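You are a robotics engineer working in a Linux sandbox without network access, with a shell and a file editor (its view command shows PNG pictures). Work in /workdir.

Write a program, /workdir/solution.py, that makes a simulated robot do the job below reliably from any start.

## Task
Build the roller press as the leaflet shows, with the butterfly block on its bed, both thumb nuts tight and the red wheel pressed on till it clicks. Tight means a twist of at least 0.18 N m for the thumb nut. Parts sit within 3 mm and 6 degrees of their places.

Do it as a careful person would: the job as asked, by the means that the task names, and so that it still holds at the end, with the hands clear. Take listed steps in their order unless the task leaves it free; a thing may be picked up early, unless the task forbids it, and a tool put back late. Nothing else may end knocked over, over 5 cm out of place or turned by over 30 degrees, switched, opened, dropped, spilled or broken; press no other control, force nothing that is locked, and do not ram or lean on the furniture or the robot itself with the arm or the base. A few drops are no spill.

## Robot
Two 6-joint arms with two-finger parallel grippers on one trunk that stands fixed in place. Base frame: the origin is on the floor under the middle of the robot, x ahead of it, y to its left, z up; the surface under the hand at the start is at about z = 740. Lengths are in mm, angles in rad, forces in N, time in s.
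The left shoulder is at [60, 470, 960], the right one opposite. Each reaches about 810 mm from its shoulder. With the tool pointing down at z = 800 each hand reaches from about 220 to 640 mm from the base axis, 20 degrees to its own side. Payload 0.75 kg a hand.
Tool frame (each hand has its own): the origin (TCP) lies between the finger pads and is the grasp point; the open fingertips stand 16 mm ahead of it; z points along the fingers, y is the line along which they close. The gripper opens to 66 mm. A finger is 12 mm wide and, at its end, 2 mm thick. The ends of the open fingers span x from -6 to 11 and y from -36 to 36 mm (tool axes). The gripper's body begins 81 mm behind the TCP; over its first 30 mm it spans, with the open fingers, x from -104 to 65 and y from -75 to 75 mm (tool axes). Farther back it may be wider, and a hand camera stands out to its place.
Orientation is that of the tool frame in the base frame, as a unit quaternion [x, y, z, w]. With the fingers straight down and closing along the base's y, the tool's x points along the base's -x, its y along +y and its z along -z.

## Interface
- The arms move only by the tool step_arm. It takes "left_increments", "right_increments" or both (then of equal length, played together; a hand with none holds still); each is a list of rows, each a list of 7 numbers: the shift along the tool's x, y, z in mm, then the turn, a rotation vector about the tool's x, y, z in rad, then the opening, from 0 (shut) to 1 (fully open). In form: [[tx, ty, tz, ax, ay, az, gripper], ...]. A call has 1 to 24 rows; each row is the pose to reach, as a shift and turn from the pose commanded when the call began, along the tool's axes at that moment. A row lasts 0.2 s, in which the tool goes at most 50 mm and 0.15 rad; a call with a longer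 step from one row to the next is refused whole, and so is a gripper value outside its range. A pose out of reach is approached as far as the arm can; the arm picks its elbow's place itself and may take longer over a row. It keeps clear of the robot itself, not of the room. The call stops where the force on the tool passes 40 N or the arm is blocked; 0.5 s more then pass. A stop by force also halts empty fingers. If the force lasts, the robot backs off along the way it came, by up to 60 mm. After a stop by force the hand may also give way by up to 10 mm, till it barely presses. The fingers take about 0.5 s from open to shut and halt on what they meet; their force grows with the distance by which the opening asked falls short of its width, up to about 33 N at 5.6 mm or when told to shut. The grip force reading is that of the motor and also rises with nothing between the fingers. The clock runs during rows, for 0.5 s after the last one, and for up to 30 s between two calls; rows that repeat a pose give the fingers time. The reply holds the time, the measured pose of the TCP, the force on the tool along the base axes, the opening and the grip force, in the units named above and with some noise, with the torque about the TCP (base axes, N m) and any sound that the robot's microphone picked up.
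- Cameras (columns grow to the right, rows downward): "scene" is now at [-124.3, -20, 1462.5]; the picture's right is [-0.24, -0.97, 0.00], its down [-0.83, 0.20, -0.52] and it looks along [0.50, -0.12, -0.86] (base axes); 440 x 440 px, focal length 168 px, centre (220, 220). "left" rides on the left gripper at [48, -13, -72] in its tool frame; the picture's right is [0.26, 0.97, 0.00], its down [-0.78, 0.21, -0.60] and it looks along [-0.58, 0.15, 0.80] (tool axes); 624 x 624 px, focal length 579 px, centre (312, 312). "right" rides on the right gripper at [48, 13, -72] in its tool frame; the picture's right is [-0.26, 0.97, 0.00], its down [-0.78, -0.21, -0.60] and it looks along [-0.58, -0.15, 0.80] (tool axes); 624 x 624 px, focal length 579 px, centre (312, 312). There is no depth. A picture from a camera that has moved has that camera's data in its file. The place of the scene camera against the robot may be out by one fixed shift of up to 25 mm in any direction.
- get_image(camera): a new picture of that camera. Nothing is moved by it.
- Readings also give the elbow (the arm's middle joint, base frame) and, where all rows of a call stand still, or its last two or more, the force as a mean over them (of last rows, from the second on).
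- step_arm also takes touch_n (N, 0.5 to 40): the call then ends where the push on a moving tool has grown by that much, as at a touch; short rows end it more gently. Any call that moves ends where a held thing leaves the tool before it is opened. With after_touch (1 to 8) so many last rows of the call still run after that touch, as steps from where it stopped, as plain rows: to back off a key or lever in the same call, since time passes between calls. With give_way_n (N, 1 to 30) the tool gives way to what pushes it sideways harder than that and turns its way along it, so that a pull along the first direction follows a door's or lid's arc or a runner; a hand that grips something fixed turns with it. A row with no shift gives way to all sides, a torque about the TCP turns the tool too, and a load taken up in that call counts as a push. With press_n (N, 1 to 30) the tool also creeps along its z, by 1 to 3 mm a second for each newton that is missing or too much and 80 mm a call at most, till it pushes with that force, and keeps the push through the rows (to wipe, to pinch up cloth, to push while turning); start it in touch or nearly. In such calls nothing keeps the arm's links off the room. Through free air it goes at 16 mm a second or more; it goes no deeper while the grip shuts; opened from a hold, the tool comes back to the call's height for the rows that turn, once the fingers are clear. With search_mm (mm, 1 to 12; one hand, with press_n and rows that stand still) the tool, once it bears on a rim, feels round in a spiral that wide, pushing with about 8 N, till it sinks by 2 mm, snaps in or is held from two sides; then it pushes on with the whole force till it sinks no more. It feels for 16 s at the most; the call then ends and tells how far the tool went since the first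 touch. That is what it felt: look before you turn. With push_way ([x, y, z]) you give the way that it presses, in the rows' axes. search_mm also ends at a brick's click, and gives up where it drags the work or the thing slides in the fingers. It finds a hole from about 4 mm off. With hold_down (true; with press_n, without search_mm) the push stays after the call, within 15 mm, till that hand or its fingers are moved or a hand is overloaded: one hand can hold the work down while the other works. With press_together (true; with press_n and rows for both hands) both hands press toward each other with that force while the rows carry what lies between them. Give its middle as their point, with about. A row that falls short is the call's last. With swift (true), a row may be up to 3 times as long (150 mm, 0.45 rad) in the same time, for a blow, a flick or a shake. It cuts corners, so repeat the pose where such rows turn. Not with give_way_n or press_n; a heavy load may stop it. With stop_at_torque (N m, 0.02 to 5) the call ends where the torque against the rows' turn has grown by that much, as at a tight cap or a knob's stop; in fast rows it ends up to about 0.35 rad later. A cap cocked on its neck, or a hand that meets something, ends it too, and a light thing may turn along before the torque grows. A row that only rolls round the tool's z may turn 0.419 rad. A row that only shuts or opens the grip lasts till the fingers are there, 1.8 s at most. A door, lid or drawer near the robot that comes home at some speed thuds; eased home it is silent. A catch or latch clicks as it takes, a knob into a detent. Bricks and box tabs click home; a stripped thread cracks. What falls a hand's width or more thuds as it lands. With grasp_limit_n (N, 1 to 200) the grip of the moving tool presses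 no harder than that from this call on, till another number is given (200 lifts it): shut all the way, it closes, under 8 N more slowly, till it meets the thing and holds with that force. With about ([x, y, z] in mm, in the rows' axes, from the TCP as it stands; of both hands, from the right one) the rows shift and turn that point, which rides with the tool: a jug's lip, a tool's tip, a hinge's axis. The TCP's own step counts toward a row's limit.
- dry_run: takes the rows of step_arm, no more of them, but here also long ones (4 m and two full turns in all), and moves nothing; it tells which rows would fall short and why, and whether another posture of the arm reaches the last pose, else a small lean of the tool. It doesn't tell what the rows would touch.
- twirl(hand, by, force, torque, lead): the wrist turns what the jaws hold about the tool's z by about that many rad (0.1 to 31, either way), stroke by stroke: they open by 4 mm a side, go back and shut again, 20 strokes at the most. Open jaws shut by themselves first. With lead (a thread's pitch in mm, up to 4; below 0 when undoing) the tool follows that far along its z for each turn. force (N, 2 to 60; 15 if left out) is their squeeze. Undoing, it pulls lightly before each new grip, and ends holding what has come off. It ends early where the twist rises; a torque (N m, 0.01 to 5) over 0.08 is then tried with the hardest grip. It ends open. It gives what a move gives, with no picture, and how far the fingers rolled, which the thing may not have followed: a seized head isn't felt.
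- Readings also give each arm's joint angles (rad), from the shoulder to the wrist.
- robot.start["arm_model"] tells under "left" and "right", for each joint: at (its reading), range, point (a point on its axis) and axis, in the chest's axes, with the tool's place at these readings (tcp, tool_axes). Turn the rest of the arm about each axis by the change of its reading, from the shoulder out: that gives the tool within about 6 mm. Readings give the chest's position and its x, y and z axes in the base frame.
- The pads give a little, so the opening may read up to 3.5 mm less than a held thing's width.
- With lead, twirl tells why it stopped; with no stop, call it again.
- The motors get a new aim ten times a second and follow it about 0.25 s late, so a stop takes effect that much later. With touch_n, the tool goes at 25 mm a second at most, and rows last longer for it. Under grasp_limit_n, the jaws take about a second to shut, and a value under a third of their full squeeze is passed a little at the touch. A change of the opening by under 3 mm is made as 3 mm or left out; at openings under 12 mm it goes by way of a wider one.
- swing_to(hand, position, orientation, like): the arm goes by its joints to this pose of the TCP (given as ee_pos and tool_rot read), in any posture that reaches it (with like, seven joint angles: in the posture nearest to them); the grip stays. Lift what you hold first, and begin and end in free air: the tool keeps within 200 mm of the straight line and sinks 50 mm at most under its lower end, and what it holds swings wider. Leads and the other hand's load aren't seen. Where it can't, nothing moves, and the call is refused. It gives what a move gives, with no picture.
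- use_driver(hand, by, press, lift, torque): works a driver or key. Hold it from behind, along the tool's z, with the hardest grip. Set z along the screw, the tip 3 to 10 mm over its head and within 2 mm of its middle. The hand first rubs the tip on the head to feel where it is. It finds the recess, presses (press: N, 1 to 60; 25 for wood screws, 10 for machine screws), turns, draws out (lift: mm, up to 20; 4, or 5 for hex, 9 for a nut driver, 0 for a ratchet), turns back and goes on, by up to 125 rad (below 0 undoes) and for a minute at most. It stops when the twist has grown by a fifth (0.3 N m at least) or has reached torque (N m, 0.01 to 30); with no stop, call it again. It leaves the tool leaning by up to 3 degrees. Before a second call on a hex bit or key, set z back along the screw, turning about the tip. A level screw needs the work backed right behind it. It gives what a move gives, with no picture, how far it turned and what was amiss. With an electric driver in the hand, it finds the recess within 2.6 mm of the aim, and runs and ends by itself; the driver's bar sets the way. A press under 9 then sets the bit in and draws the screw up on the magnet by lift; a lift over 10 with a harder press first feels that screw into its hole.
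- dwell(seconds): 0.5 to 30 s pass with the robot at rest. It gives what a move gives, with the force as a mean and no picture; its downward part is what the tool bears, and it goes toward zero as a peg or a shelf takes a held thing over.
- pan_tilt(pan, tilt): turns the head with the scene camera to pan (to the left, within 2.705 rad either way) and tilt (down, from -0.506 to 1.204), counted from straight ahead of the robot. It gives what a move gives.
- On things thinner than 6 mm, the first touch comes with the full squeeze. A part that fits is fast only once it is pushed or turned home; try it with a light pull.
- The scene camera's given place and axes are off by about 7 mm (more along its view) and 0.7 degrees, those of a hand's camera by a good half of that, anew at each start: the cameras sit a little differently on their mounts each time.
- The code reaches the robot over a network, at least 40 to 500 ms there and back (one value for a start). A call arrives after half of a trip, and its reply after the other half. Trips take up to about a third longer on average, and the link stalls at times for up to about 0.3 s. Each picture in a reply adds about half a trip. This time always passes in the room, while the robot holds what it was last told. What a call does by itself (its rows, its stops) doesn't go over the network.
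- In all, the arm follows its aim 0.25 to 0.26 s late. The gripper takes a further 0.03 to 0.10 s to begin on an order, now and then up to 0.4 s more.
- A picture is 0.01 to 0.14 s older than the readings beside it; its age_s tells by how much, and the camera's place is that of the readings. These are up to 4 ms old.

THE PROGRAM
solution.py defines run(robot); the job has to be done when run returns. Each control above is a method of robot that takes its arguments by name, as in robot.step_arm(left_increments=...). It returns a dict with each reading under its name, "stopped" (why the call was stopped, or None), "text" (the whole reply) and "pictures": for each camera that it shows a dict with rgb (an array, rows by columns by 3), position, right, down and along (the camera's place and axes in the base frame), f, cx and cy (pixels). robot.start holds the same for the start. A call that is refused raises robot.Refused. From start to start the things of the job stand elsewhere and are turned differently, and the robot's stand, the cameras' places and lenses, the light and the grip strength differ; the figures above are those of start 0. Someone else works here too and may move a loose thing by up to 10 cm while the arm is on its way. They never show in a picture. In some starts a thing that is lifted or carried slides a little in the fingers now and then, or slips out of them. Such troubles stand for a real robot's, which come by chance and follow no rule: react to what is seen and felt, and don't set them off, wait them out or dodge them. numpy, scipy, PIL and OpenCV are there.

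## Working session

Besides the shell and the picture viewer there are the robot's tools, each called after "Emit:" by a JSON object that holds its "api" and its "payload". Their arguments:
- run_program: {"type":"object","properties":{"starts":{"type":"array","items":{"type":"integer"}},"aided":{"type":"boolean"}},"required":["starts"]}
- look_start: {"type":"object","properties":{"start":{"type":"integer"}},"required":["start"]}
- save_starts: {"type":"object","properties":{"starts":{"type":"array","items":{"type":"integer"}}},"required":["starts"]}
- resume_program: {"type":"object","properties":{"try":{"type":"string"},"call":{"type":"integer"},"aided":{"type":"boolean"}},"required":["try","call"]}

Start 0 reads:
clock: 0.0
left_ee_pos: [379.0, 639.9, 981.4]
left_tool_rot: [-0.002, 1.0, -0.006, -0.012]
left_ft_force: [0.4, -0.1, 0.8]
left_torque: [0.03, 0.0, 0.0]
left_gripper_width: 66.0
left_grip_force: 0.0
left_joint angles: [-0.489, 0.056, 0.0, 1.768, -0.002, 1.346, -0.487]
left_elbow: [127.1, 506.1, 1256.0]
right_ee_pos: [406.7, -311.8, 1030.5]
right_tool_rot: [-0.001, 1.0, -0.002, -0.007]
right_ft_force: [-0.4, -0.7, 0.9]
right_torque: [-0.03, 0.03, 0.0]
right_gripper_width: 66.0
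right_grip_force: 0.0
right_joint angles: [0.426, 0.084, 0.0, 1.566, 0.003, 1.506, 0.422]
right_elbow: [137.0, -435.0, 1254.0]
chest position: [-0.0, -0.0, 959.9]
chest axes: [[1.0, 0.0, 0.0], [0.0, 1.0, 0.0], [0.0, 0.0, 1.0]]
head pan, tilt: [-0.237, 1.028]
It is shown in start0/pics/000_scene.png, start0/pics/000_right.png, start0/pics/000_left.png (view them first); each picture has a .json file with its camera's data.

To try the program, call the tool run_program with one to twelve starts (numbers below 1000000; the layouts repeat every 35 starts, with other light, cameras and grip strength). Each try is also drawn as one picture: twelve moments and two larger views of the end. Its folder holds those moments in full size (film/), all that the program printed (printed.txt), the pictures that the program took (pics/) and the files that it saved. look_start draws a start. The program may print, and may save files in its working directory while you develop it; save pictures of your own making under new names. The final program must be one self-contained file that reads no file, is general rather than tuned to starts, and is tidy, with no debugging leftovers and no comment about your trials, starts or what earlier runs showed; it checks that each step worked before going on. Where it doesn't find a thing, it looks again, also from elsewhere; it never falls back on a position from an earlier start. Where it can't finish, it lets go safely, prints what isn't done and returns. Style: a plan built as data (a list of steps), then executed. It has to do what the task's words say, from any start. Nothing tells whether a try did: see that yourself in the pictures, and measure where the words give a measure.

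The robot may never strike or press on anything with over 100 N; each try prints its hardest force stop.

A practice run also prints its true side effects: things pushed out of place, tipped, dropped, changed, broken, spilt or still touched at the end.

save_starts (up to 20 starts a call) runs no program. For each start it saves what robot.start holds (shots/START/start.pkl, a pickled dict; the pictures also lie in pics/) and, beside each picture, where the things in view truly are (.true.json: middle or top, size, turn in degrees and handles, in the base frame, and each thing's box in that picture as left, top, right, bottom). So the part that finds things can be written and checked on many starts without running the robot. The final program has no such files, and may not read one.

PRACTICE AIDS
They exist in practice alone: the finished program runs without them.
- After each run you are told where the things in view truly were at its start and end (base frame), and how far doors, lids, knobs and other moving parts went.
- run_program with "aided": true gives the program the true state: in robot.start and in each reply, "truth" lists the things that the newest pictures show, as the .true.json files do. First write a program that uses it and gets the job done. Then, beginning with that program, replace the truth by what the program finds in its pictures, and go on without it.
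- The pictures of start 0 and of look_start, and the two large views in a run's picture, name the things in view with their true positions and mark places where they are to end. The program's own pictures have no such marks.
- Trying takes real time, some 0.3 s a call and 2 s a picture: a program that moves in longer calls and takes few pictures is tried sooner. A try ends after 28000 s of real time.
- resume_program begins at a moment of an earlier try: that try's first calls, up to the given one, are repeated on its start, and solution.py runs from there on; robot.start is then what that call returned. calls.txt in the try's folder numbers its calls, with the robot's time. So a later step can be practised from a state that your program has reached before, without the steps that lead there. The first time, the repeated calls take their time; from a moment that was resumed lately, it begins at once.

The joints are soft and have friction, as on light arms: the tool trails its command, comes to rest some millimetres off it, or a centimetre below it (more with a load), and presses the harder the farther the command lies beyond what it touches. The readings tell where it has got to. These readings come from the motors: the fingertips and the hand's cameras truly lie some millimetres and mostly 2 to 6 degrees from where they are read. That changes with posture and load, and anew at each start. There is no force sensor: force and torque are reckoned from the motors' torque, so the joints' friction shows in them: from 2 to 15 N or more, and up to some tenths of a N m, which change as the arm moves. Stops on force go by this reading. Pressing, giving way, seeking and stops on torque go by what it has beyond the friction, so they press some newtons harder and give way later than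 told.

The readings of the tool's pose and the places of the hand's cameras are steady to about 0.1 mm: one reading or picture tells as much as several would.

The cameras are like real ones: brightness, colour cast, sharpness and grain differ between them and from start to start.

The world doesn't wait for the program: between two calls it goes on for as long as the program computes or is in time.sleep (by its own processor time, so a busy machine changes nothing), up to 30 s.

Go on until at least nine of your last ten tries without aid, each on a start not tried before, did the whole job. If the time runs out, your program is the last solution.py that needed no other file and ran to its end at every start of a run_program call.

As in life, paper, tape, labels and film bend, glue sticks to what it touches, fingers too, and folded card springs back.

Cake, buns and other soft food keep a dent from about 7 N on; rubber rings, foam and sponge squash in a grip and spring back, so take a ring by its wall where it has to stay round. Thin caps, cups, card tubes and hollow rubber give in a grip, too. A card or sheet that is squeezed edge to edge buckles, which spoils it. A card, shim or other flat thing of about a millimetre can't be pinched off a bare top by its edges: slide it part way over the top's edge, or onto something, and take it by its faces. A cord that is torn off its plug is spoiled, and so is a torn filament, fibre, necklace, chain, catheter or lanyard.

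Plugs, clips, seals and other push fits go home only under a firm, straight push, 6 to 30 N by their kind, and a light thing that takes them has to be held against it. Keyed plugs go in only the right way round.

```bash
cd /workdir; ls -laR . | head -50; for f in start0/pics/*.json; do echo $f; cat $f; echo; done; nproc; free -g
```

```text
.:
total 16
drwxr-xr-x  4 agent agent 4096 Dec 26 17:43 .
drwxr-xr-x 22 root  root  4096 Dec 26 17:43 ..
drwxr-xr-x  2 agent agent 4096 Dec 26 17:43 pics
drwxr-xr-x  3 agent agent 4096 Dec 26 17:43 start0

./pics:
total 8
drwxr-xr-x 2 agent agent 4096 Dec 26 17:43 .
drwxr-xr-x 4 agent agent 4096 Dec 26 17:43 ..

./start0:
total 12
drwxr-xr-x 3 agent agent 4096 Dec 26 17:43 .
drwxr-xr-x 4 agent agent 4096 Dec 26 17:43 ..
drwxr-xr-x 2 agent agent 4096 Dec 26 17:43 pics

./start0/pics:
total 1268
drwxr-xr-x 2 agent agent   4096 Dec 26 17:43 .
drwxr-xr-x 3 agent agent   4096 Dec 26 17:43 ..
-rw-r--r-- 1 agent agent    193 Jan  1  1970 000_left.json
-rw-r--r-- 1 agent agent 521267 Jan  1  1970 000_left.png
-rw-r--r-- 1 agent agent    198 Jan  1  1970 000_right.json
-rw-r--r-- 1 agent agent 483662 Jan  1  1970 000_right.png
-rw-r--r-- 1 agent agent    198 Jan  1  1970 000_scene.json
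-rw-r--r-- 1 agent agent 265553 Jan  1  1970 000_scene.png
start0/pics/000_left.json
{"position": [332.9, 627.5, 1055.6], "right": [-0.2597, 0.9657, -0.003], "down": [0.7895, 0.214, 0.5752], "along": [0.5561, 0.147, -0.818], "f": 578.9, "cx": 312.0, "cy": 312.0, "age_s": 0.027}
start0/pics/000_right.json
{"position": [358.4, -297.7, 1103.8], "right": [0.2533, 0.9674, -0.004], "down": [0.7846, -0.2031, 0.5859], "along": [0.5659, -0.1516, -0.8105], "f": 578.9, "cx": 312.0, "cy": 312.0, "age_s": 0.031}
start0/pics/000_scene.json
{"position": [-124.3, -20.0, 1462.5], "right": [-0.2353, -0.9719, 0.0], "down": [-0.8319, 0.2014, -0.5171], "along": [0.5026, -0.1216, -0.8559], "f": 168.0, "cx": 220.0, "cy": 220.0, "age_s": 0.054}
2
               total        used        free      shared  buff/cache   available
Mem:               3           0           3           0           0           3
Swap:              0           0           0
```

View /workdir/start0/pics/000_scene.png

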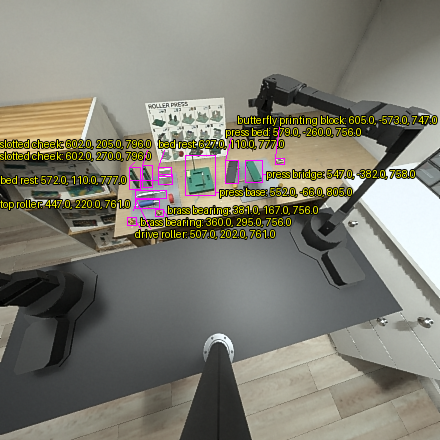

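View /workdir/start0/pics/000_right.png

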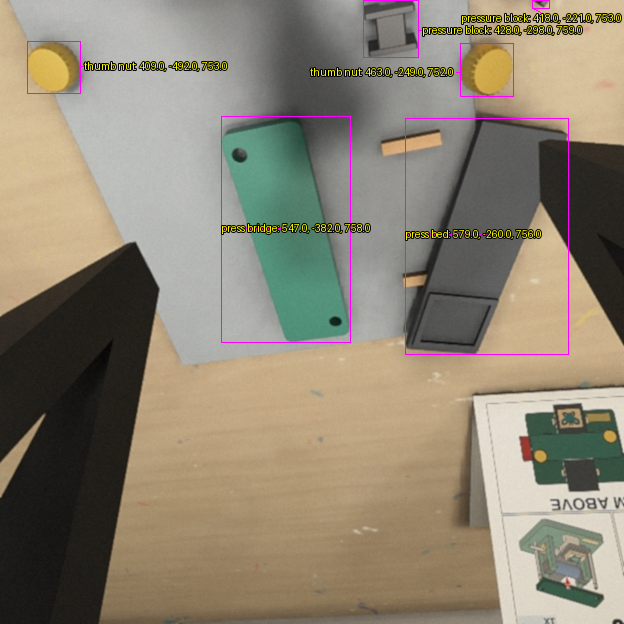

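View /workdir/start0/pics/000_left.png

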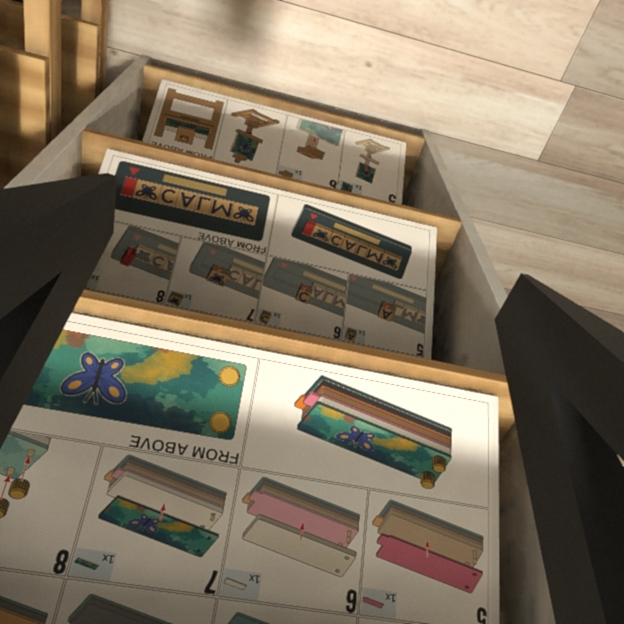

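Emit:
{"api": "save_starts", "payload": {"starts": [0,1,2,3,4,5,6,7,8,9,10,11,12,13,14,15,16,17,18,19]}}

```text
shots/0: start.pkl, pics/000_scene.true.json, pics/000_right.true.json, pics/000_left.true.json
shots/1: start.pkl, pics/000_scene.true.json, pics/000_right.true.json, pics/000_left.true.json
shots/2: start.pkl, pics/000_scene.true.json, pics/000_right.true.json, pics/000_left.true.json
shots/3: start.pkl, pics/000_scene.true.json, pics/000_right.true.json, pics/000_left.true.json
shots/4: start.pkl, pics/000_scene.true.json, pics/000_right.true.json, pics/000_left.true.json
shots/5: start.pkl, pics/000_scene.true.json, pics/000_right.true.json, pics/000_left.true.json
shots/6: start.pkl, pics/000_scene.true.json, pics/000_right.true.json, pics/000_left.true.json
shots/7: start.pkl, pics/000_scene.true.json, pics/000_right.true.json, pics/000_left.true.json
shots/8: start.pkl, pics/000_scene.true.json, pics/000_right.true.json, pics/000_left.true.json
shots/9: start.pkl, pics/000_scene.true.json, pics/000_right.true.json, pics/000_left.true.json
shots/10: start.pkl, pics/000_scene.true.json, pics/000_right.true.json, pics/000_left.true.json
shots/11: start.pkl, pics/000_scene.true.json, pics/000_right.true.json, pics/000_left.true.json
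shots/12: start.pkl, pics/000_scene.true.json, pics/000_right.true.json, pics/000_left.true.json
shots/13: start.pkl, pics/000_scene.true.json, pics/000_right.true.json, pics/000_left.true.json
shots/14: start.pkl, pics/000_scene.true.json, pics/000_right.true.json, pics/000_left.true.json
shots/15: start.pkl, pics/000_scene.true.json, pics/000_right.true.json, pics/000_left.true.json
shots/16: start.pkl, pics/000_scene.true.json, pics/000_right.true.json, pics/000_left.true.json
shots/17: start.pkl, pics/000_scene.true.json, pics/000_right.true.json, pics/000_left.true.json
shots/18: start.pkl, pics/000_scene.true.json, pics/000_right.true.json, pics/000_left.true.json
shots/19: start.pkl, pics/000_scene.true.json, pics/000_right.true.json, pics/000_left.true.json
```

Emit:
{"api": "look_start", "payload": {"start": 1}}

```text
clock: 0.0
left_ee_pos: [279.2, 71.3, 1079.3]
left_tool_rot: [0.002, 1.0, 0.007, -0.006]
left_ft_force: [-0.1, 0.4, 0.6]
left_torque: [0.0, -0.04, 0.0]
left_gripper_width: 66.0
left_grip_force: 0.1
left_joint angles: [1.066, 0.374, 0.0, 0.991, 0.003, 1.796, 1.063]
left_elbow: [140.2, 325.8, 1218.2]
right_ee_pos: [388.1, -343.4, 987.2]
right_tool_rot: [-0.001, 1.0, -0.002, -0.005]
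right_ft_force: [-0.5, -0.3, -1.0]
right_torque: [-0.03, 0.01, -0.01]
right_gripper_width: 66.0
right_grip_force: 0.1
right_joint angles: [0.368, 0.012, 0.0, 1.803, 0.002, 1.339, 0.365]
right_elbow: [118.9, -447.0, 1259.0]
chest position: [-0.0, -0.1, 959.9]
chest axes: [[1.0, 0.0, 0.0], [0.0, 1.0, 0.0], [0.0, 0.0, 1.0]]
head pan, tilt: [-0.131, 0.874]
pictures: runs/002_start1/pics/000_scene.png, runs/002_start1/pics/000_right.png, runs/002_start1/pics/000_left.png
```

```bash
cd /workdir; ls shots/0 shots/0/pics; cat shots/0/pics/000_scene.true.json; echo; cat shots/0/pics/000_right.true.json; echo; python3 -c "
import pickle
d=pickle.load(open('shots/0/start.pkl','rb'))
for k,v in d.items():
    if k!='pictures': print(k, v)
print({k:(list(v.keys())) for k,v in d['pictures'].items()})
"; python3 -V; pip list 2>/dev/null
```

```text
shots/0:
pics
start.pkl

shots/0/pics:
000_left.json
000_left.png
000_left.true.json
000_right.json
000_right.png
000_right.true.json
000_scene.json
000_scene.png
000_scene.true.json
{"time_s": 0.0, "things": [{"name": "press base", "centre": [552.0, -66.0, 805.0], "size": [170.0, 140.0, 129.0], "yaw": 179.0, "tilt": 0, "foot_top_z": [740.0, 869.0], "box": [185, 155, 215, 195]}, {"name": "slotted cheek", "centre": [602.0, 270.0, 796.0], "size": [14.0, 56.0, 100.0], "yaw": -90.0, "tilt": 0, "foot_top_z": [746.0, 846.0], "box": [129, 167, 140, 189]}, {"name": "brass bearing", "centre": [381.0, 167.0, 756.0], "size": [21.0, 26.0, 20.0], "yaw": 28.0, "tilt": 0, "foot_top_z": [746.0, 766.0], "box": [155, 209, 163, 216]}, {"name": "pressure block", "centre": [418.0, -221.0, 753.0], "size": [21.0, 26.0, 26.0], "yaw": 50.0, "tilt": 0, "foot_top_z": [740.0, 766.0]}, {"name": "bed rest", "centre": [627.0, 110.0, 777.0], "size": [68.0, 12.0, 61.0],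 "yaw": -90.0, "tilt": 0, "foot_top_z": [746.0, 807.0], "box": [158, 167, 171, 176]}, {"name": "slotted cheek", "centre": [602.0, 205.0, 796.0], "size": [14.0, 56.0, 100.0], "yaw": -90.0, "tilt": 0, "foot_top_z": [746.0, 846.0], "box": [142, 165, 152, 187]}, {"name": "brass bearing", "centre": [360.0, 295.0, 756.0], "size": [21.0, 26.0, 20.0], "yaw": 41.0, "tilt": 0, "foot_top_z": [746.0, 766.0], "box": [127, 217, 136, 225]}, {"name": "pressure block", "centre": [428.0, -298.0, 759.0], "size": [21.0, 26.0, 26.0], "yaw": 178.0, "tilt": 0, "foot_top_z": [746.0, 772.0]}, {"name": "bed rest", "centre": [572.0, 110.0, 777.0], "size": [68.0, 12.0, 61.0], "yaw": -90.0, "tilt": 0, "foot_top_z": [746.0, 807.0], "box": [158, 174, 172, 184]}, {"name": "drive roller", "centre": [507.0, 202.0, 761.0], "size": [30.0, 30.0, 156.0], "yaw": 180.0, "tilt": 90, "foot_top_z": [746.0, 776.0], "box": [135, 190, 166, 198]}, {"name": "top roller", "centre": [447.0, 220.0, 761.0], "size": [30.0, 30.0, 120.0], "yaw": -179.0, "tilt": 90, "foot_top_z": [746.0, 776.0], "box": [135, 199, 159, 208]}, {"name": "press bed", "centre": [579.0, -260.0, 756.0], "size": [56.0, 170.0, 12.0], "yaw": 67.0, "tilt": 10, "foot_top_z": [740.0, 772.0], "box": [225, 160, 238, 183]}, {"name": "butterfly printing block", "centre": [605.0, -573.0, 747.0], "size": [42.0, 36.0, 14.0], "yaw": 88.0, "tilt": 0, "foot_top_z": [740.0, 754.0], "box": [275, 158, 284, 164]}, {"name": "press bridge", "centre": [547.0, -382.0, 758.0], "size": [164.0, 50.0, 10.0], "yaw": 0.0, "tilt": 0, "foot_top_z": [753.0, 763.0], "box": [245, 160, 262, 182]}, {"name": "thumb nut", "centre": [463.0, -249.0, 752.0], "size": [25.0, 25.0, 15.0], "yaw": 6.0, "tilt": 21, "foot_top_z": [740.0, 764.0]}, {"name": "thumb nut", "centre": [409.0, -492.0, 753.0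], "size": [25.0, 25.0, 15.0], "yaw": -149.0, "tilt": 0, "foot_top_z": [746.0, 761.0]}]}
{"time_s": 0.0, "things": [{"name": "press base", "centre": [552.0, -66.0, 805.0], "size": [170.0, 140.0, 129.0], "yaw": 179.0, "tilt": 0, "foot_top_z": [740.0, 869.0]}, {"name": "slotted cheek", "centre": [602.0, 270.0, 796.0], "size": [14.0, 56.0, 100.0], "yaw": -90.0, "tilt": 0, "foot_top_z": [746.0, 846.0]}, {"name": "brass bearing", "centre": [381.0, 167.0, 756.0], "size": [21.0, 26.0, 20.0], "yaw": 28.0, "tilt": 0, "foot_top_z": [746.0, 766.0]}, {"name": "pressure block", "centre": [418.0, -221.0, 753.0], "size": [21.0, 26.0, 26.0], "yaw": 50.0, "tilt": 0, "foot_top_z": [740.0, 766.0], "box": [532, 0, 549, 8]}, {"name": "bed rest", "centre": [627.0, 110.0, 777.0], "size": [68.0, 12.0, 61.0], "yaw": -90.0, "tilt": 0, "foot_top_z": [746.0, 807.0]}, {"name": "slotted cheek", "centre": [602.0, 205.0, 796.0], "size": [14.0, 56.0, 100.0], "yaw": -90.0, "tilt": 0, "foot_top_z": [746.0, 846.0]}, {"name": "brass bearing", "centre": [360.0, 295.0, 756.0], "size": [21.0, 26.0, 20.0], "yaw": 41.0, "tilt": 0, "foot_top_z": [746.0, 766.0]}, {"name": "pressure block", "centre": [428.0, -298.0, 759.0], "size": [21.0, 26.0, 26.0], "yaw": 178.0, "tilt": 0, "foot_top_z": [746.0, 772.0], "box": [363, 0, 418, 57]}, {"name": "bed rest", "centre": [572.0, 110.0, 777.0], "size": [68.0, 12.0, 61.0], "yaw": -90.0, "tilt": 0, "foot_top_z": [746.0, 807.0]}, {"name": "drive roller", "centre": [507.0, 202.0, 761.0], "size": [30.0, 30.0, 156.0], "yaw": 180.0, "tilt": 90, "foot_top_z": [746.0, 776.0]}, {"name": "top roller", "centre": [447.0, 220.0, 761.0], "size": [30.0, 30.0, 120.0], "yaw": -179.0, "tilt": 90, "foot_top_z": [746.0, 776.0]}, {"name": "press bed", "centre": [579.0, -260.0, 756.0], "size": [56.0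, 170.0, 12.0], "yaw": 67.0, "tilt": 10, "foot_top_z": [740.0, 772.0], "box": [405, 118, 568, 354]}, {"name": "butterfly printing block", "centre": [605.0, -573.0, 747.0], "size": [42.0, 36.0, 14.0], "yaw": 88.0, "tilt": 0, "foot_top_z": [740.0, 754.0]}, {"name": "press bridge", "centre": [547.0, -382.0, 758.0], "size": [164.0, 50.0, 10.0], "yaw": 0.0, "tilt": 0, "foot_top_z": [753.0, 763.0], "box": [221, 116, 350, 342]}, {"name": "thumb nut", "centre": [463.0, -249.0, 752.0], "size": [25.0, 25.0, 15.0], "yaw": 6.0, "tilt": 21, "foot_top_z": [740.0, 764.0], "box": [460, 43, 513, 96]}, {"name": "thumb nut", "centre": [409.0, -492.0, 753.0], "size": [25.0, 25.0, 15.0], "yaw": -149.0, "tilt": 0, "foot_top_z": [746.0, 761.0], "box": [27, 41, 80, 93]}]}
stopped None
text clock: 0.0
left_ee_pos: [379.0, 639.9, 981.4]
left_tool_rot: [-0.002, 1.0, -0.006, -0.012]
left_ft_force: [0.4, -0.1, 0.8]
left_torque: [0.03, 0.0, 0.0]
left_gripper_width: 66.0
left_grip_force: 0.0
left_joint angles: [-0.489, 0.056, 0.0, 1.768, -0.002, 1.346, -0.487]
left_elbow: [127.1, 506.1, 1256.0]
right_ee_pos: [406.7, -311.8, 1030.5]
right_tool_rot: [-0.001, 1.0, -0.002, -0.007]
right_ft_force: [-0.4, -0.7, 0.9]
right_torque: [-0.03, 0.03, 0.0]
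right_gripper_width: 66.0
right_grip_force: 0.0
right_joint angles: [0.426, 0.084, 0.0, 1.566, 0.003, 1.506, 0.422]
right_elbow: [137.0, -435.0, 1254.0]
chest position: [-0.0, -0.0, 959.9]
chest axes: [[1.0, 0.0, 0.0], [0.0, 1.0, 0.0], [0.0, 0.0, 1.0]]
head pan, tilt: [-0.237, 1.028]
clock 0.0
left_ee_pos [379.0, 639.9, 981.4]
left_tool_rot [-0.002, 1.0, -0.006, -0.012]
left_ft_force [0.4, -0.1, 0.8]
left_torque [0.03, 0.0, 0.0]
left_gripper_width 66.0
left_grip_force 0.0
left_joint angles [-0.489, 0.056, 0.0, 1.768, -0.002, 1.346, -0.487]
left_elbow [127.1, 506.1, 1256.0]
right_ee_pos [406.7, -311.8, 1030.5]
right_tool_rot [-0.001, 1.0, -0.002, -0.007]
right_ft_force [-0.4, -0.7, 0.9]
right_torque [-0.03, 0.03, 0.0]
right_gripper_width 66.0
right_grip_force 0.0
right_joint angles [0.426, 0.084, 0.0, 1.566, 0.003, 1.506, 0.422]
right_elbow [137.0, -435.0, 1254.0]
chest position [-0.0, -0.0, 959.9]
chest axes [[1.0, 0.0, 0.0], [0.0, 1.0, 0.0], [0.0, 0.0, 1.0]]
head pan, tilt [-0.237, 1.028]
arm_model {'left': {'at': [-0.48922, 0.05637, 0.0, 1.76732, -0.00105, 1.34565, -0.48642], 'range': [[-3.05433, 3.05433], [-1.81514, 1.22173], [0.0, 0.0], [0.03491, 3.10669], [-3.05433, 3.05433], [-1.8326, 2.19911], [-3.05433, 3.05433]], 'point': [[60.0, 470.0, -48.0], [60.0, 470.0, 0.0], [60.0, 470.0, 0.0], [127.4, 505.9, 296.2], [298.3, 596.9, 246.1], [383.8, 642.4, 221.1], [381.2, 641.1, 116.4]], 'axis': [[0.0, 0.0, -1.0], [-0.4699, 0.8827, 0.0], [0.0, 0.0, 0.0], [-0.4699, 0.8827, 0.0], [-0.8546, -0.455, 0.2502], [-0.4697, 0.8828, 0.001], [0.025, 0.0122, 0.9996]], 'slides': [False, False, False, False, False, False, False], 'tcp': [378.9, 639.9, 21.4], 'tool_axes': [[-0.9997, -0.0032, 0.0243], [-0.0035, 0.9999, -0.0121], [-0.0242, -0.0122, -0.9996]]}, 'right': {'at': [0.42656, 0.08447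, 0.0, 1.56556, 0.00332, 1.5057, 0.42307], 'range': [[-3.05433, 3.05433], [-1.81514, 1.22173], [0.0, 0.0], [0.03491, 3.10669], [-3.05433, 3.05433], [-1.8326, 2.19911], [-3.05433, 3.05433]], 'point': [[60.0, -470.0, -48.1], [60.0, -470.0, 0.0], [60.0, -470.0, 0.0], [137.0, -435.0, 293.9], [318.6, -352.5, 278.1], [409.3, -311.3, 270.2], [407.8, -311.5, 165.5]], 'axis': [[0.0, 0.0, 1.0], [-0.4137, 0.9104, 0.0], [0.0, 0.0, 0.0], [-0.4137, 0.9104, 0.0], [0.9075, 0.4124, -0.0791], [-0.4135, 0.9105, 0.0034], [-0.0141, -0.0027, -0.9999]], 'slides': [False, False, False, False, False, False, False], 'tcp': [406.6, -311.8, 70.5], 'tool_axes': [[-0.9999, -0.0024, 0.0133], [-0.0024, 1.0, -0.0027], [-0.0133, -0.0027, -0.9999]]}}
{'scene': ['position', 'right', 'down', 'along', 'f', 'cx', 'cy', 'age_s', 'rgb'], 'right': ['position', 'right', 'down', 'along', 'f', 'cx', 'cy', 'age_s', 'rgb'], 'left': ['position', 'right', 'down', 'along', 'f', 'cx', 'cy', 'age_s', 'rgb']}
Python 3.13.15
```

View /workdir/runs/002_start1/pics/000_scene.png

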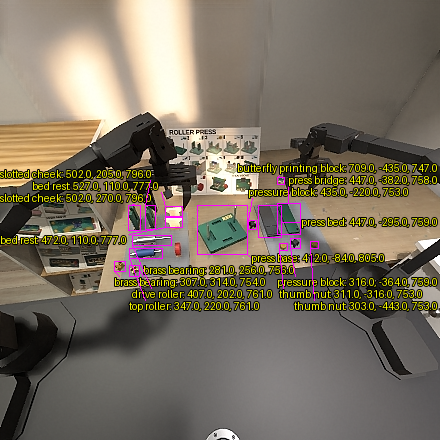

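View /workdir/runs/002_start1/pics/000_left.png

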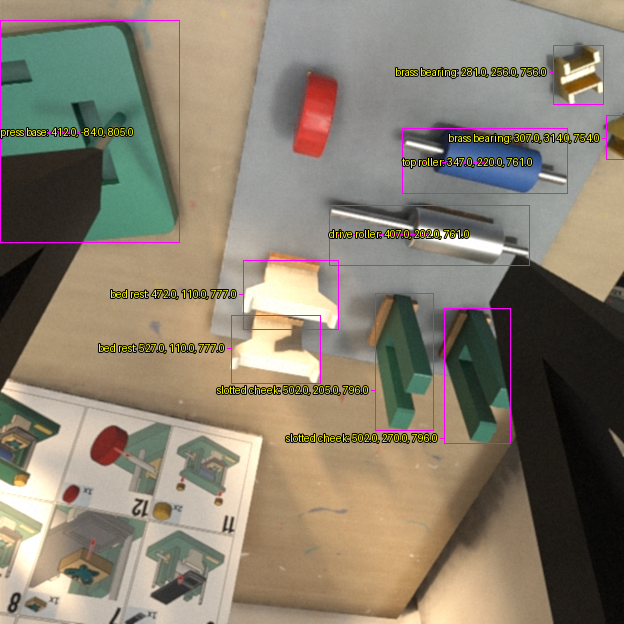

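View /workdir/runs/002_start1/pics/000_right.png

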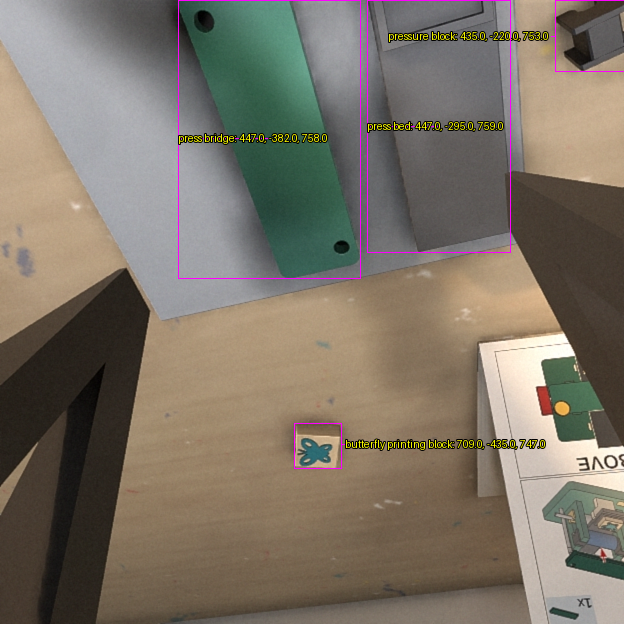

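Emit:
{"api": "save_starts", "payload": {"starts": [20,21,22,23,24,25,26,27,28,29,30,31,32,33,34,35,36,37,38,39]}}

```text
shots/20: start.pkl, pics/000_scene.true.json, pics/000_right.true.json, pics/000_left.true.json
shots/21: start.pkl, pics/000_scene.true.json, pics/000_right.true.json, pics/000_left.true.json
shots/22: start.pkl, pics/000_scene.true.json, pics/000_right.true.json, pics/000_left.true.json
shots/23: start.pkl, pics/000_scene.true.json, pics/000_right.true.json, pics/000_left.true.json
shots/24: start.pkl, pics/000_scene.true.json, pics/000_right.true.json, pics/000_left.true.json
shots/25: start.pkl, pics/000_scene.true.json, pics/000_right.true.json, pics/000_left.true.json
shots/26: start.pkl, pics/000_scene.true.json, pics/000_right.true.json, pics/000_left.true.json
shots/27: start.pkl, pics/000_scene.true.json, pics/000_right.true.json, pics/000_left.true.json
shots/28: start.pkl, pics/000_scene.true.json, pics/000_right.true.json, pics/000_left.true.json
shots/29: start.pkl, pics/000_scene.true.json, pics/000_right.true.json, pics/000_left.true.json
shots/30: start.pkl, pics/000_scene.true.json, pics/000_right.true.json, pics/000_left.true.json
shots/31: start.pkl, pics/000_scene.true.json, pics/000_right.true.json, pics/000_left.true.json
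shots/32: start.pkl, pics/000_scene.true.json, pics/000_right.true.json, pics/000_left.true.json
shots/33: start.pkl, pics/000_scene.true.json, pics/000_right.true.json, pics/000_left.true.json
shots/34: start.pkl, pics/000_scene.true.json, pics/000_right.true.json, pics/000_left.true.json
shots/35: start.pkl, pics/000_scene.true.json, pics/000_right.true.json, pics/000_left.true.json
shots/36: start.pkl, pics/000_scene.true.json, pics/000_right.true.json, pics/000_left.true.json
shots/37: start.pkl, pics/000_scene.true.json, pics/000_right.true.json, pics/000_left.true.json
shots/38: start.pkl, pics/000_scene.true.json, pics/000_right.true.json, pics/000_left.true.json
shots/39: start.pkl, pics/000_scene.true.json, pics/000_right.true.json, pics/000_left.true.json
```

```bash
cd /workdir; cat > /tmp/tab.py <<'E'
import json,pickle,collections
T=collections.defaultdict(list)
for s in range(40):
    try: d=json.load(open(f'shots/{s}/pics/000_scene.true.json'))
    except Exception as e: print(s,e); continue
    cnt=collections.Counter()
    for t in d['things']:
        cnt[t['name']]+=1
        T[t['name']+str(cnt[t['name']])].append((s,t['centre'],t['yaw'],t['tilt'],t['size']))
for k,v in T.items():
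    print(k, v[0][4])
    print('  '+' | '.join(f"{s}:{c[0]:.0f},{c[1]:.0f},{c[2]:.0f} y{y:.0f}"+(f" t{t}" if t else '') for s,c,y,t,_ in v))
E
python3 /tmp/tab.py; python3 -c "
import numpy,scipy,cv2,PIL;print(numpy.__version__,scipy.__version__,cv2.__version__,PIL.__version__)"; python3 -c "import matplotlib" ; python3 -c "import torch"; python3 -c "import numba"; which gcc g++ cc
```

```text
press base1 [170.0, 140.0, 129.0]
  0:552,-66,805 y179 | 1:412,-84,805 y110 | 2:449,3,805 y178 | 3:404,-48,805 y131 | 4:501,-48,805 y-39 | 5:535,-116,805 y-16 | 6:500,-8,805 y178 | 7:503,-46,805 y-166 | 8:531,-43,805 y157 | 9:503,-36,805 y147 | 10:403,-17,805 y-178 | 11:465,-83,805 y112 | 12:458,-35,805 y29 | 13:534,-33,805 y67 | 14:425,-81,805 y83 | 15:424,-86,805 y-130 | 16:452,-99,805 y126 | 17:514,-39,805 y66 | 18:435,-43,805 y-139 | 19:516,-42,805 y48 | 20:393,-159,805 y-158 | 21:499,-59,805 y-34 | 22:507,-49,805 y-135 | 23:425,-31,805 y-25 | 24:508,-49,805 y57 | 25:544,-81,805 y77 | 26:464,-58,805 y164 | 27:453,-51,805 y142 | 28:424,-57,805 y-42 | 29:423,-56,805 y79 | 30:490,-120,805 y110 | 31:462,-46,805 y115 | 32:518,-41,805 y-105 | 33:474,-56,805 y-136 | 34:399,-58,805 y67 | 35:553,-66,805 y179 | 36:412,-84,805 y110 | 37:449,2,805 y178 | 38:404,-48,805 y131 | 39:501,-48,805 y-39
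slotted cheek1 [14.0, 56.0, 100.0]
  0:602,270,796 y-90 | 1:502,270,796 y-90 | 2:552,320,796 y-90 | 3:522,317,796 y-100 | 4:552,320,796 y-90 | 5:552,270,796 y-90 | 6:557,329,796 y-94 | 7:545,333,796 y-89 | 8:639,348,796 y-86 | 9:552,320,796 y-90 | 10:557,322,796 y-92 | 11:559,322,796 y-95 | 12:551,326,796 y-90 | 13:552,320,796 y-90 | 14:560,268,796 y-94 | 15:552,270,796 y-90 | 16:562,279,796 y-96 | 17:552,320,796 y-90 | 18:552,320,796 y-90 | 19:566,327,796 y-98 | 20:502,220,796 y-90 | 21:568,317,796 y-102 | 22:552,320,796 y-90 | 23:552,320,796 y-90 | 24:552,320,796 y-90 | 25:542,351,796 y-88 | 26:502,270,796 y-90 | 27:552,320,796 y-90 | 28:540,328,796 y-87 | 29:552,320,796 y-90 | 30:545,221,796 y-91 | 31:502,320,796 y-90 | 32:581,319,796 y-101 | 33:545,319,796 y-93 | 34:552,320,796 y-90 | 35:602,270,796 y-90 | 36:502,270,796 y-90 | 37:552,320,796 y-90 | 38:522,317,796 y-100 | 39:552,320,796 y-90
brass bearing1 [21.0, 26.0, 20.0]
  0:381,167,756 y28 | 1:281,256,756 y-54 | 2:304,205,756 y-54 | 3:321,355,756 y-66 | 4:293,137,754 y45 t15 | 5:458,65,756 y129 | 6:345,243,756 y166 | 7:323,104,754 y-65 t25 | 8:491,203,756 y96 | 9:312,338,756 y-133 | 10:296,261,754 y-123 t16 | 11:306,353,755 y133 t21 | 12:483,144,756 y76 | 13:333,325,756 y95 | 14:332,82,756 y27 | 15:350,135,756 y131 | 16:345,297,756 y-34 | 17:326,351,756 y-60 | 18:317,362,754 y93 t27 | 19:318,249,756 y-150 | 20:420,266,753 y102 t20 | 21:309,340,754 y-42 t28 | 22:461,142,756 y178 | 23:338,341,756 y-126 | 24:330,354,756 y-90 | 25:342,362,756 y-139 | 26:276,254,756 y-156 | 27:442,366,753 y116 t22 | 28:310,344,756 y-57 | 29:479,144,756 y90 | 30:317,2,754 y165 t17 | 31:367,366,753 y-47 t22 | 32:327,233,756 y157 | 33:301,266,756 y-137 | 34:291,107,753 y142 t22 | 35:381,167,756 y28 | 36:281,256,756 y-54 | 37:304,205,756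 y-54 | 38:321,355,756 y-66 | 39:345,322,756 y-60
pressure block1 [21.0, 26.0, 26.0]
  0:418,-221,753 y50 | 1:435,-220,753 y-168 | 2:480,-463,756 y-170 t18 | 3:298,-236,759 y-81 | 4:395,-321,759 y106 | 5:366,-301,759 y167 | 6:421,-530,753 y-105 | 7:367,-419,759 y-145 | 8:456,-514,753 y-109 | 9:510,-525,753 y-171 | 10:344,-397,759 y143 | 11:371,-242,759 y-31 | 12:488,-523,753 y-40 | 13:502,-505,753 y69 | 14:341,-444,759 y-125 | 15:511,-228,753 y159 | 16:472,-487,759 y27 | 17:376,-491,753 y-3 | 18:482,-415,759 y-90 | 19:356,-308,759 y-100 | 20:381,-513,759 y72 | 21:424,-494,753 y-115 | 22:402,-477,753 y12 | 23:373,-505,753 y133 | 24:384,-397,759 y-118 | 25:410,-173,753 y136 | 26:456,-531,753 y-22 | 27:423,-517,753 y124 | 28:434,-514,753 y73 | 29:353,-387,759 y-6 | 30:407,-312,759 y-149 | 31:290,-397,759 y-87 | 32:340,-336,759 y-85 | 33:350,-465,756 y157 t18 | 34:347,-217,759 y47 | 35:418,-221,753 y50 | 36:435,-220,753 y-168 | 37:480,-463,756 y-170 t18 | 38:298,-236,759 y-81 | 39:395,-320,759 y106
bed rest1 [68.0, 12.0, 61.0]
  0:627,110,777 y-90 | 1:527,110,777 y-90 | 2:577,160,777 y-90 | 3:518,155,777 y-100 | 4:577,160,777 y-90 | 5:577,110,777 y-90 | 6:570,167,777 y-94 | 7:573,173,777 y-89 | 8:675,190,777 y-86 | 9:577,160,777 y-90 | 10:576,161,777 y-92 | 11:569,161,777 y-95 | 12:576,166,777 y-90 | 13:577,160,777 y-90 | 14:574,106,777 y-94 | 15:577,110,777 y-90 | 16:569,118,777 y-96 | 17:577,160,777 y-90 | 18:577,160,777 y-90 | 19:568,165,777 y-98 | 20:527,60,777 y-90 | 21:561,155,777 y-102 | 22:577,160,777 y-90 | 23:577,160,777 y-90 | 24:577,160,777 y-90 | 25:573,192,777 y-88 | 26:527,110,777 y-90 | 27:577,160,777 y-90 | 28:574,169,777 y-87 | 29:577,160,777 y-90 | 30:567,61,777 y-91 | 31:527,160,777 y-90 | 32:574,157,777 y-101 | 33:562,157,777 y-93 | 34:577,160,777 y-90 |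 35:627,110,777 y-90 | 36:527,110,777 y-90 | 37:577,160,777 y-90 | 38:518,155,777 y-100 | 39:577,160,777 y-90
slotted cheek2 [14.0, 56.0, 100.0]
  0:602,205,796 y-90 | 1:502,205,796 y-90 | 2:552,255,796 y-90 | 3:511,253,796 y-100 | 4:552,255,796 y-90 | 5:552,205,796 y-90 | 6:552,264,796 y-94 | 7:546,268,796 y-89 | 8:643,283,796 y-86 | 9:552,255,796 y-90 | 10:554,257,796 y-92 | 11:553,258,796 y-95 | 12:551,261,796 y-90 | 13:552,255,796 y-90 | 14:555,203,796 y-94 | 15:552,205,796 y-90 | 16:555,215,796 y-96 | 17:552,255,796 y-90 | 18:552,255,796 y-90 | 19:557,263,796 y-98 | 20:502,155,796 y-90 | 21:555,253,796 y-102 | 22:552,255,796 y-90 | 23:552,255,796 y-90 | 24:552,255,796 y-90 | 25:544,286,796 y-88 | 26:502,205,796 y-90 | 27:552,255,796 y-90 | 28:544,263,796 y-87 | 29:552,255,796 y-90 | 30:544,156,796 y-91 | 31:502,255,796 y-90 | 32:568,255,796 y-101 | 33:542,254,796 y-93 | 34:552,255,796 y-90 | 35:602,205,796 y-90 | 36:502,205,796 y-90 | 37:552,255,796 y-90 | 38:511,253,796 y-100 | 39:552,255,796 y-90
brass bearing2 [21.0, 26.0, 20.0]
  0:360,295,756 y41 | 1:307,314,754 y-137 t16 | 2:316,364,754 y124 t28 | 3:319,126,754 y-80 t29 | 4:345,322,756 y-60 | 5:291,183,753 y-19 t20 | 6:397,132,756 y-98 | 7:454,117,756 y-57 | 8:394,133,754 y-108 t16 | 9:480,125,756 y-104 | 10:330,160,756 y96 | 11:318,217,756 y-49 | 12:302,218,756 y-55 | 13:291,358,753 y-172 t20 | 14:406,67,756 y110 | 16:300,84,754 y98 t33 | 17:298,246,755 y144 t23 | 18:447,364,754 y2 t21 | 19:304,194,756 y172 | 20:290,146,756 y-93 | 21:305,190,756 y-126 | 22:292,335,753 y178 t20 | 23:355,236,756 y-17 | 24:322,233,756 y127 | 25:310,139,756 y90 | 26:284,302,756 y-8 | 27:333,181,756 y-94 | 28:297,298,756 y-75 | 30:374,267,754 y-96 t26 | 31:458,363,754 y16 t18 | 32:439,119,754 y151 t17 | 33:365,104,754 y172 t19 | 34:329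,170,756 y-15 | 35:360,295,756 y41 | 36:307,314,754 y-137 t16 | 37:316,364,754 y124 t28 | 38:319,126,754 y-80 t29
pressure block2 [21.0, 26.0, 26.0]
  0:428,-298,759 y178 | 1:316,-364,759 y-62 | 2:386,-341,759 y-15 | 3:297,-468,756 y115 t21 | 4:368,-435,759 y84 | 5:350,-226,753 y15 | 6:388,-170,753 y-160 | 7:380,-190,750 y121 t90 | 8:577,-182,753 y48 | 9:449,-512,753 y-114 | 10:497,-410,759 y109 | 11:440,-432,759 y16 | 12:352,-321,759 y-47 | 13:371,-388,759 y-166 | 14:459,-572,753 y-92 | 15:340,-390,759 y-27 | 16:347,-556,753 y-108 | 17:512,-503,753 y-159 | 18:517,-502,753 y-23 | 19:367,-393,759 y115 | 20:292,-603,753 y-2 | 21:520,-513,753 y-42 | 22:470,-462,756 y25 t18 | 23:376,-333,759 y-149 | 24:354,-173,753 y-26 | 25:338,-250,759 y33 | 26:402,-500,759 y105 | 27:375,-372,759 y-125 | 28:354,-414,759 y-62 | 29:509,-496,753 y-94 | 30:466,-569,750 y-96 t90 | 31:335,-346,759 y-166 | 32:396,-173,753 y76 | 33:503,-528,753 y-29 | 34:355,-491,753 y173 | 35:428,-298,759 y178 | 36:316,-364,759 y-62 | 37:386,-341,759 y-15 | 38:297,-468,756 y115 t21 | 39:368,-435,759 y84
bed rest2 [68.0, 12.0, 61.0]
  0:572,110,777 y-90 | 1:472,110,777 y-90 | 2:522,160,777 y-90 | 3:464,165,777 y-100 | 4:522,160,777 y-90 | 5:522,110,777 y-90 | 6:515,171,777 y-94 | 7:518,172,777 y-89 | 8:620,186,777 y-86 | 9:522,160,777 y-90 | 10:521,163,777 y-92 | 11:514,166,777 y-95 | 12:521,166,777 y-90 | 13:522,160,777 y-90 | 14:519,110,777 y-94 | 15:522,110,777 y-90 | 16:515,123,777 y-96 | 17:522,160,777 y-90 | 18:522,160,777 y-90 | 19:514,173,777 y-98 | 20:472,60,777 y-90 | 21:507,166,777 y-102 | 22:522,160,777 y-90 | 23:522,160,777 y-90 | 24:522,160,777 y-90 | 25:518,190,777 y-88 | 26:472,110,777 y-90 | 27:522,160,777 y-90 | 28:519,166,777 y-87 | 29:522,160,777 y-90 | 30:512,62,777 y-91 | 31:472,160,777 y-90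 | 32:520,168,777 y-101 | 33:507,160,777 y-93 | 34:522,160,777 y-90 | 35:572,110,777 y-90 | 36:472,110,777 y-90 | 37:522,160,777 y-90 | 38:464,165,777 y-100 | 39:522,160,777 y-90
drive roller1 [30.0, 30.0, 156.0]
  0:507,202,761 y180 t90 | 1:407,202,761 y180 t90 | 2:457,252,761 y179 t90 | 3:417,267,761 y169 t90 | 4:457,252,761 y179 t90 | 5:457,202,761 y179 t90 | 6:457,268,761 y175 t90 | 7:451,263,761 y180 t90 | 8:549,273,761 y-177 t90 | 9:457,252,761 y179 t90 | 10:459,257,761 y177 t90 | 11:458,263,761 y174 t90 | 12:456,258,761 y179 t90 | 13:457,252,761 y179 t90 | 14:460,207,761 y175 t90 | 15:457,202,761 y179 t90 | 16:460,222,761 y173 t90 | 17:457,252,761 y179 t90 | 18:457,252,761 y179 t90 | 19:463,273,761 y171 t90 | 20:407,152,761 y179 t90 | 21:462,269,761 y168 t90 | 22:457,252,761 y179 t90 | 23:457,252,761 y180 t90 | 24:457,252,761 y180 t90 | 25:450,279,761 y-179 t90 | 26:407,202,761 y180 t90 | 27:457,252,761 y179 t90 | 28:449,254,761 y-177 t90 | 29:457,252,761 y179 t90 | 30:449,155,761 y178 t90 | 31:407,252,761 y179 t90 | 32:475,271,761 y168 t90 | 33:447,255,761 y176 t90 | 34:457,252,761 y179 t90 | 35:507,202,761 y180 t90 | 36:407,202,761 y180 t90 | 37:457,252,761 y179 t90 | 38:417,267,761 y169 t90 | 39:457,252,761 y179 t90
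top roller1 [30.0, 30.0, 120.0]
  0:447,220,761 y-179 t90 | 1:347,220,761 y-179 t90 | 2:397,270,761 y-179 t90 | 3:361,295,761 y170 t90 | 4:397,270,761 y-179 t90 | 5:397,220,761 y-180 t90 | 6:399,291,761 y176 t90 | 7:391,280,761 y-179 t90 | 8:488,287,761 y-175 t90 | 9:397,270,761 y-179 t90 | 10:400,277,761 y178 t90 | 11:400,287,761 y175 t90 | 12:396,276,761 y-180 t90 | 13:397,270,761 y-179 t90 | 14:402,229,761 y176 t90 | 15:397,220,761 y-179 t90 | 16:402,246,761 y174 t90 | 17:397,270,761 y-179 t90 | 18:397,270,761 y-179 t90 | 19:406,300,761 y172 t90 | 20:347,170,761 y-179 t90 | 21:406,299,761 y169 t90 | 22:397,270,761 y-180 t90 | 23:397,270,761 y-179 t90 | 24:397,270,761 y-179 t90 | 25:389,295,761 y-177 t90 | 26:347,220,761 y-179 t90 | 27:397,270,761 y-179 t90 | 28:388,268,761 y-176 t90 | 29:397,270,761 y-180 t90 | 30:389,174,761 y179 t90 | 31:347,270,761 y-179 t90 | 32:419,300,761 y169 t90 | 33:388,276,761 y178 t90 | 34:397,270,761 y-180 t90 | 35:447,220,761 y-179 t90 | 36:347,220,761 y-179 t90 | 37:397,270,761 y-179 t90 | 38:361,295,761 y170 t90 | 39:397,270,761 y-179 t90
press bed1 [56.0, 170.0, 12.0]
  0:579,-260,756 y67 t10 | 1:447,-295,759 y-90 | 2:500,-198,754 y-145 t5 | 3:399,-513,750 y-141 t2 | 4:528,-240,759 y-95 | 5:497,-295,759 y-90 | 6:497,-245,759 y-90 | 7:497,-245,759 y-90 | 8:597,-245,759 y-90 | 9:495,-219,759 y-99 | 10:466,-196,755 y167 t6 | 11:497,-245,759 y-90 | 12:497,-245,759 y-90 | 13:464,-216,759 y-101 | 14:497,-295,759 y-90 | 15:497,-295,759 y-90 | 16:497,-295,759 y-90 | 17:497,-245,759 y-90 | 18:520,-258,759 y-87 | 19:497,-245,759 y-90 | 20:466,-321,759 y-90 | 21:475,-223,758 y-95 t18 | 22:497,-245,759 y-90 | 23:510,-224,758 y92 t18 | 24:480,-255,759 y-96 | 25:497,-245,759 y-90 | 26:423,-254,753 y88 t14 | 27:495,-230,759 y-91 | 28:471,-231,759 y-88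 | 29:507,-238,759 y-92 | 30:523,-336,759 y-91 | 31:401,-218,757 y-102 t16 | 32:526,-221,758 y65 t9 | 33:497,-245,759 y-90 | 34:495,-226,759 y-88 | 35:579,-260,756 y67 t10 | 36:447,-295,759 y-90 | 37:500,-198,754 y-145 t5 | 38:399,-513,750 y-141 t2 | 39:528,-239,759 y-95
butterfly printing block1 [42.0, 36.0, 14.0]
  0:605,-573,747 y88 | 1:709,-435,747 y161 | 2:735,-359,747 y-25 | 3:513,-461,752 y-130 t11 | 4:557,-448,753 y-98 | 5:710,-426,747 y-133 | 6:647,-431,747 y-112 | 7:586,-436,753 y-61 | 8:665,-463,752 y162 t12 | 9:594,-396,752 y-24 t11 | 10:659,-364,747 y58 | 11:588,-395,753 y7 | 12:668,-372,747 y117 | 13:605,-410,751 y28 t10 | 14:612,-493,751 y-168 t11 | 15:726,-471,747 y100 | 16:561,-482,753 y23 | 17:701,-366,747 y30 | 18:673,-384,747 y-137 | 19:729,-389,747 y-86 | 20:599,-486,747 y-57 | 21:547,-443,753 y163 | 22:523,-462,752 y-100 t13 | 23:571,-473,751 y132 t8 | 24:556,-458,753 y-11 t16 | 25:610,-408,752 y-57 t11 | 26:550,-504,753 y85 | 27:603,-406,752 y-73 t13 | 28:643,-462,747 y36 | 29:564,-472,750 y105 t8 | 30:553,-532,753 y-81 | 31:630,-355,747 y-147 | 32:575,-464,751 y94 t12 | 33:672,-423,747 y40 | 34:603,-390,753 y-131 | 35:605,-573,747 y88 | 36:709,-435,747 y161 | 37:735,-359,747 y-25 | 38:513,-461,752 y-130 t11 | 39:558,-448,753 y-98
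press bridge1 [164.0, 50.0, 10.0]
  0:547,-382,758 y0 | 1:447,-382,758 y0 | 2:497,-332,758 y0 | 3:447,-332,758 y0 | 4:521,-326,758 y-5 | 5:497,-382,758 y0 | 6:497,-332,758 y0 | 7:497,-332,758 y0 | 8:597,-332,758 y0 | 9:480,-323,758 y0 | 10:497,-332,758 y0 | 11:497,-332,758 y0 | 12:497,-332,758 y0 | 13:493,-311,758 y-2 | 14:497,-382,758 y0 | 15:497,-382,758 y0 | 16:497,-382,758 y0 | 17:497,-332,758 y0 | 18:497,-332,758 y0 | 19:497,-332,758 y0 | 20:428,-425,758 y0 | 21:497,-332,758 y0 | 22:497,-332,758 y0 | 23:497,-332,758 y0 | 24:497,-332,758 y0 | 25:497,-332,758 y0 | 26:447,-382,758 y0 | 27:493,-317,758 y-1 | 28:475,-318,758 y2 | 29:503,-325,758 y-2 | 30:521,-423,758 y-1 | 31:447,-332,758 y0 | 32:497,-332,758 y0 | 33:497,-332,758 y0 | 34:498,-313,758 y2 | 35:547,-382,758 y0 | 36:447,-382,758 y0 | 37:497,-332,758 y0 | 38:447,-332,758 y0 | 39:521,-326,758 y-5
thumb nut1 [25.0, 25.0, 15.0]
  0:463,-249,752 y6 t21 | 1:311,-316,753 y-121 | 2:341,-194,751 y-150 t16 | 3:329,-386,753 y-72 | 4:436,-453,751 y-75 t16 | 5:362,-482,753 y4 | 6:369,-446,753 y-20 | 7:496,-170,747 y-73 | 8:592,-449,753 y22 | 9:404,-405,753 y8 | 10:440,-430,753 y82 | 11:370,-426,753 y-84 | 12:395,-386,753 y-92 | 15:494,-454,753 y163 | 16:377,-241,747 y166 | 17:447,-494,747 y94 | 18:423,-482,747 y-8 | 19:352,-180,747 y87 | 20:298,-424,753 y25 | 22:365,-279,753 y-64 | 23:458,-501,747 y15 | 24:435,-506,747 y-115 | 25:393,-467,751 y-139 t15 | 27:362,-239,753 y-46 | 28:507,-495,747 y-8 | 29:427,-442,753 y-151 | 30:397,-499,753 y72 | 31:320,-518,747 y40 | 32:340,-292,753 y64 | 33:441,-511,747 y-127 | 34:423,-434,753 y-166 | 35:463,-248,752 y6 t21 | 36:311,-316,753 y-121 | 37:341,-195,751 y-150 t16 | 38:329,-386,753 y-72 | 39:437,-453,751 y-75 t16
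thumb nut2 [25.0, 25.0, 15.0]
  0:409,-492,753 y-149 | 1:303,-443,753 y-87 | 2:399,-460,752 y-97 t24 | 3:330,-325,753 y128 | 5:437,-479,753 y13 | 6:437,-175,747 y-83 | 7:445,-509,747 y-175 | 9:479,-420,753 y-120 | 11:386,-326,753 y-171 | 16:366,-439,753 y-129 | 17:345,-243,753 y57 | 18:362,-526,747 y-122 | 19:391,-458,753 y79 t28 | 20:287,-499,753 y-154 | 22:346,-177,747 y46 | 24:477,-419,753 y-17 | 25:489,-517,747 y-170 | 27:491,-501,747 y139 | 29:363,-434,753 y-178 | 30:364,-542,753 y104 | 32:382,-522,747 y121 | 33:344,-304,753 y-171 | 34:479,-481,747 y88 | 35:409,-492,753 y-149 | 36:303,-443,753 y-87 | 37:399,-460,752 y-98 t24 | 38:330,-325,753 y128 | 39:359,-379,753 y37
hand wheel1 [49.0, 49.0, 18.0]
  4:392,146,771 y167 t90 | 8:491,162,771 y170 t90 | 10:391,153,771 y164 t90 | 12:391,152,771 y166 t90 | 13:392,146,771 y167 t90 | 14:388,105,771 y161 t90 | 15:392,96,771 y167 t90 | 21:377,178,771 y155 t90 | 23:392,146,771 y167 t90 | 26:342,96,771 y167 t90 | 28:390,144,771 y171 t90 | 29:392,146,771 y166 t90 | 31:342,146,771 y167 t90 | 39:392,146,771 y167 t90
fittings board1 [250.0, 300.0, 13.0]
  13:448,-307,746 y-92 | 14:452,-380,746 y-90 | 21:452,-330,746 y-90 | 26:402,-380,746 y-90
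roller board1 [250.0, 300.0, 14.0]
  15:452,180,747 y-90
2.3.5 1.16.1 4.12.0 12.3.0Traceback (most recent call last):
  File "<string>", line 1, in <module>
    import matplotlib
ModuleNotFoundError: No module named 'matplotlib'
Traceback (most recent call last):
  File "<string>", line 1, in <module>
    import torch
ModuleNotFoundError: No module named 'torch'
Traceback (most recent call last):
  File "<string>", line 1, in <module>
    import numba
ModuleNotFoundError: No module named 'numba'
which: no gcc in (/usr/local/sbin:/usr/local/bin:/usr/sbin:/usr/bin:/sbin:/bin)
which: no g++ in (/usr/local/sbin:/usr/local/bin:/usr/sbin:/usr/bin:/sbin:/bin)
which: no cc in (/usr/local/sbin:/usr/local/bin:/usr/sbin:/usr/bin:/sbin:/bin)
```

```bash
cd /workdir
cat > solution.py <<'E'
import numpy as np
from scipy.spatial.transform import Rotation as Rot
from PIL import Image
DOWN = Rot.from_quat([0,1,0,0])
def run(robot):
    print(robot.start.keys())
    def go(hand,p,yaw=0,pitch=0):
        R = Rot.from_euler('z',yaw,degrees=True)*Rot.from_euler('y',-pitch,degrees=True)*DOWN
        try:
            r=robot.swing_to(hand=hand,position=list(p),orientation=list(R.as_quat()))
            print(r['text'])
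        except robot.Refused as e:
            print('refused',e); return
        r=robot.get_image(camera=hand)
        print(r['text'])
    go('left',(520,100,1000),-15,15)
    go('left',(580,60,930),-15,20)
    go('left',(580,-40,930),-15,20)
    go('left',(600,-130,930),-15,20)
    go('left',(400,-60,960),-15,-20)
    go('left',(400,250,960),-15,-20)
E
python3 - <<'E'
import pickle
from PIL import Image
ims=[Image.fromarray(pickle.load(open(f'/workdir/shots/{s}/start.pkl','rb'))['pictures']['scene']['rgb']).crop((80,90,360,290)).resize((560,400),Image.LANCZOS) for s in (2,4,8,13,20,26)]
W=Image.new('RGB',(1680,800))
for i,m in enumerate(ims): W.paste(m,((i%3)*560,(i//3)*400))
W.save('/tmp/a.png')
E
```

```text
(no output)
```

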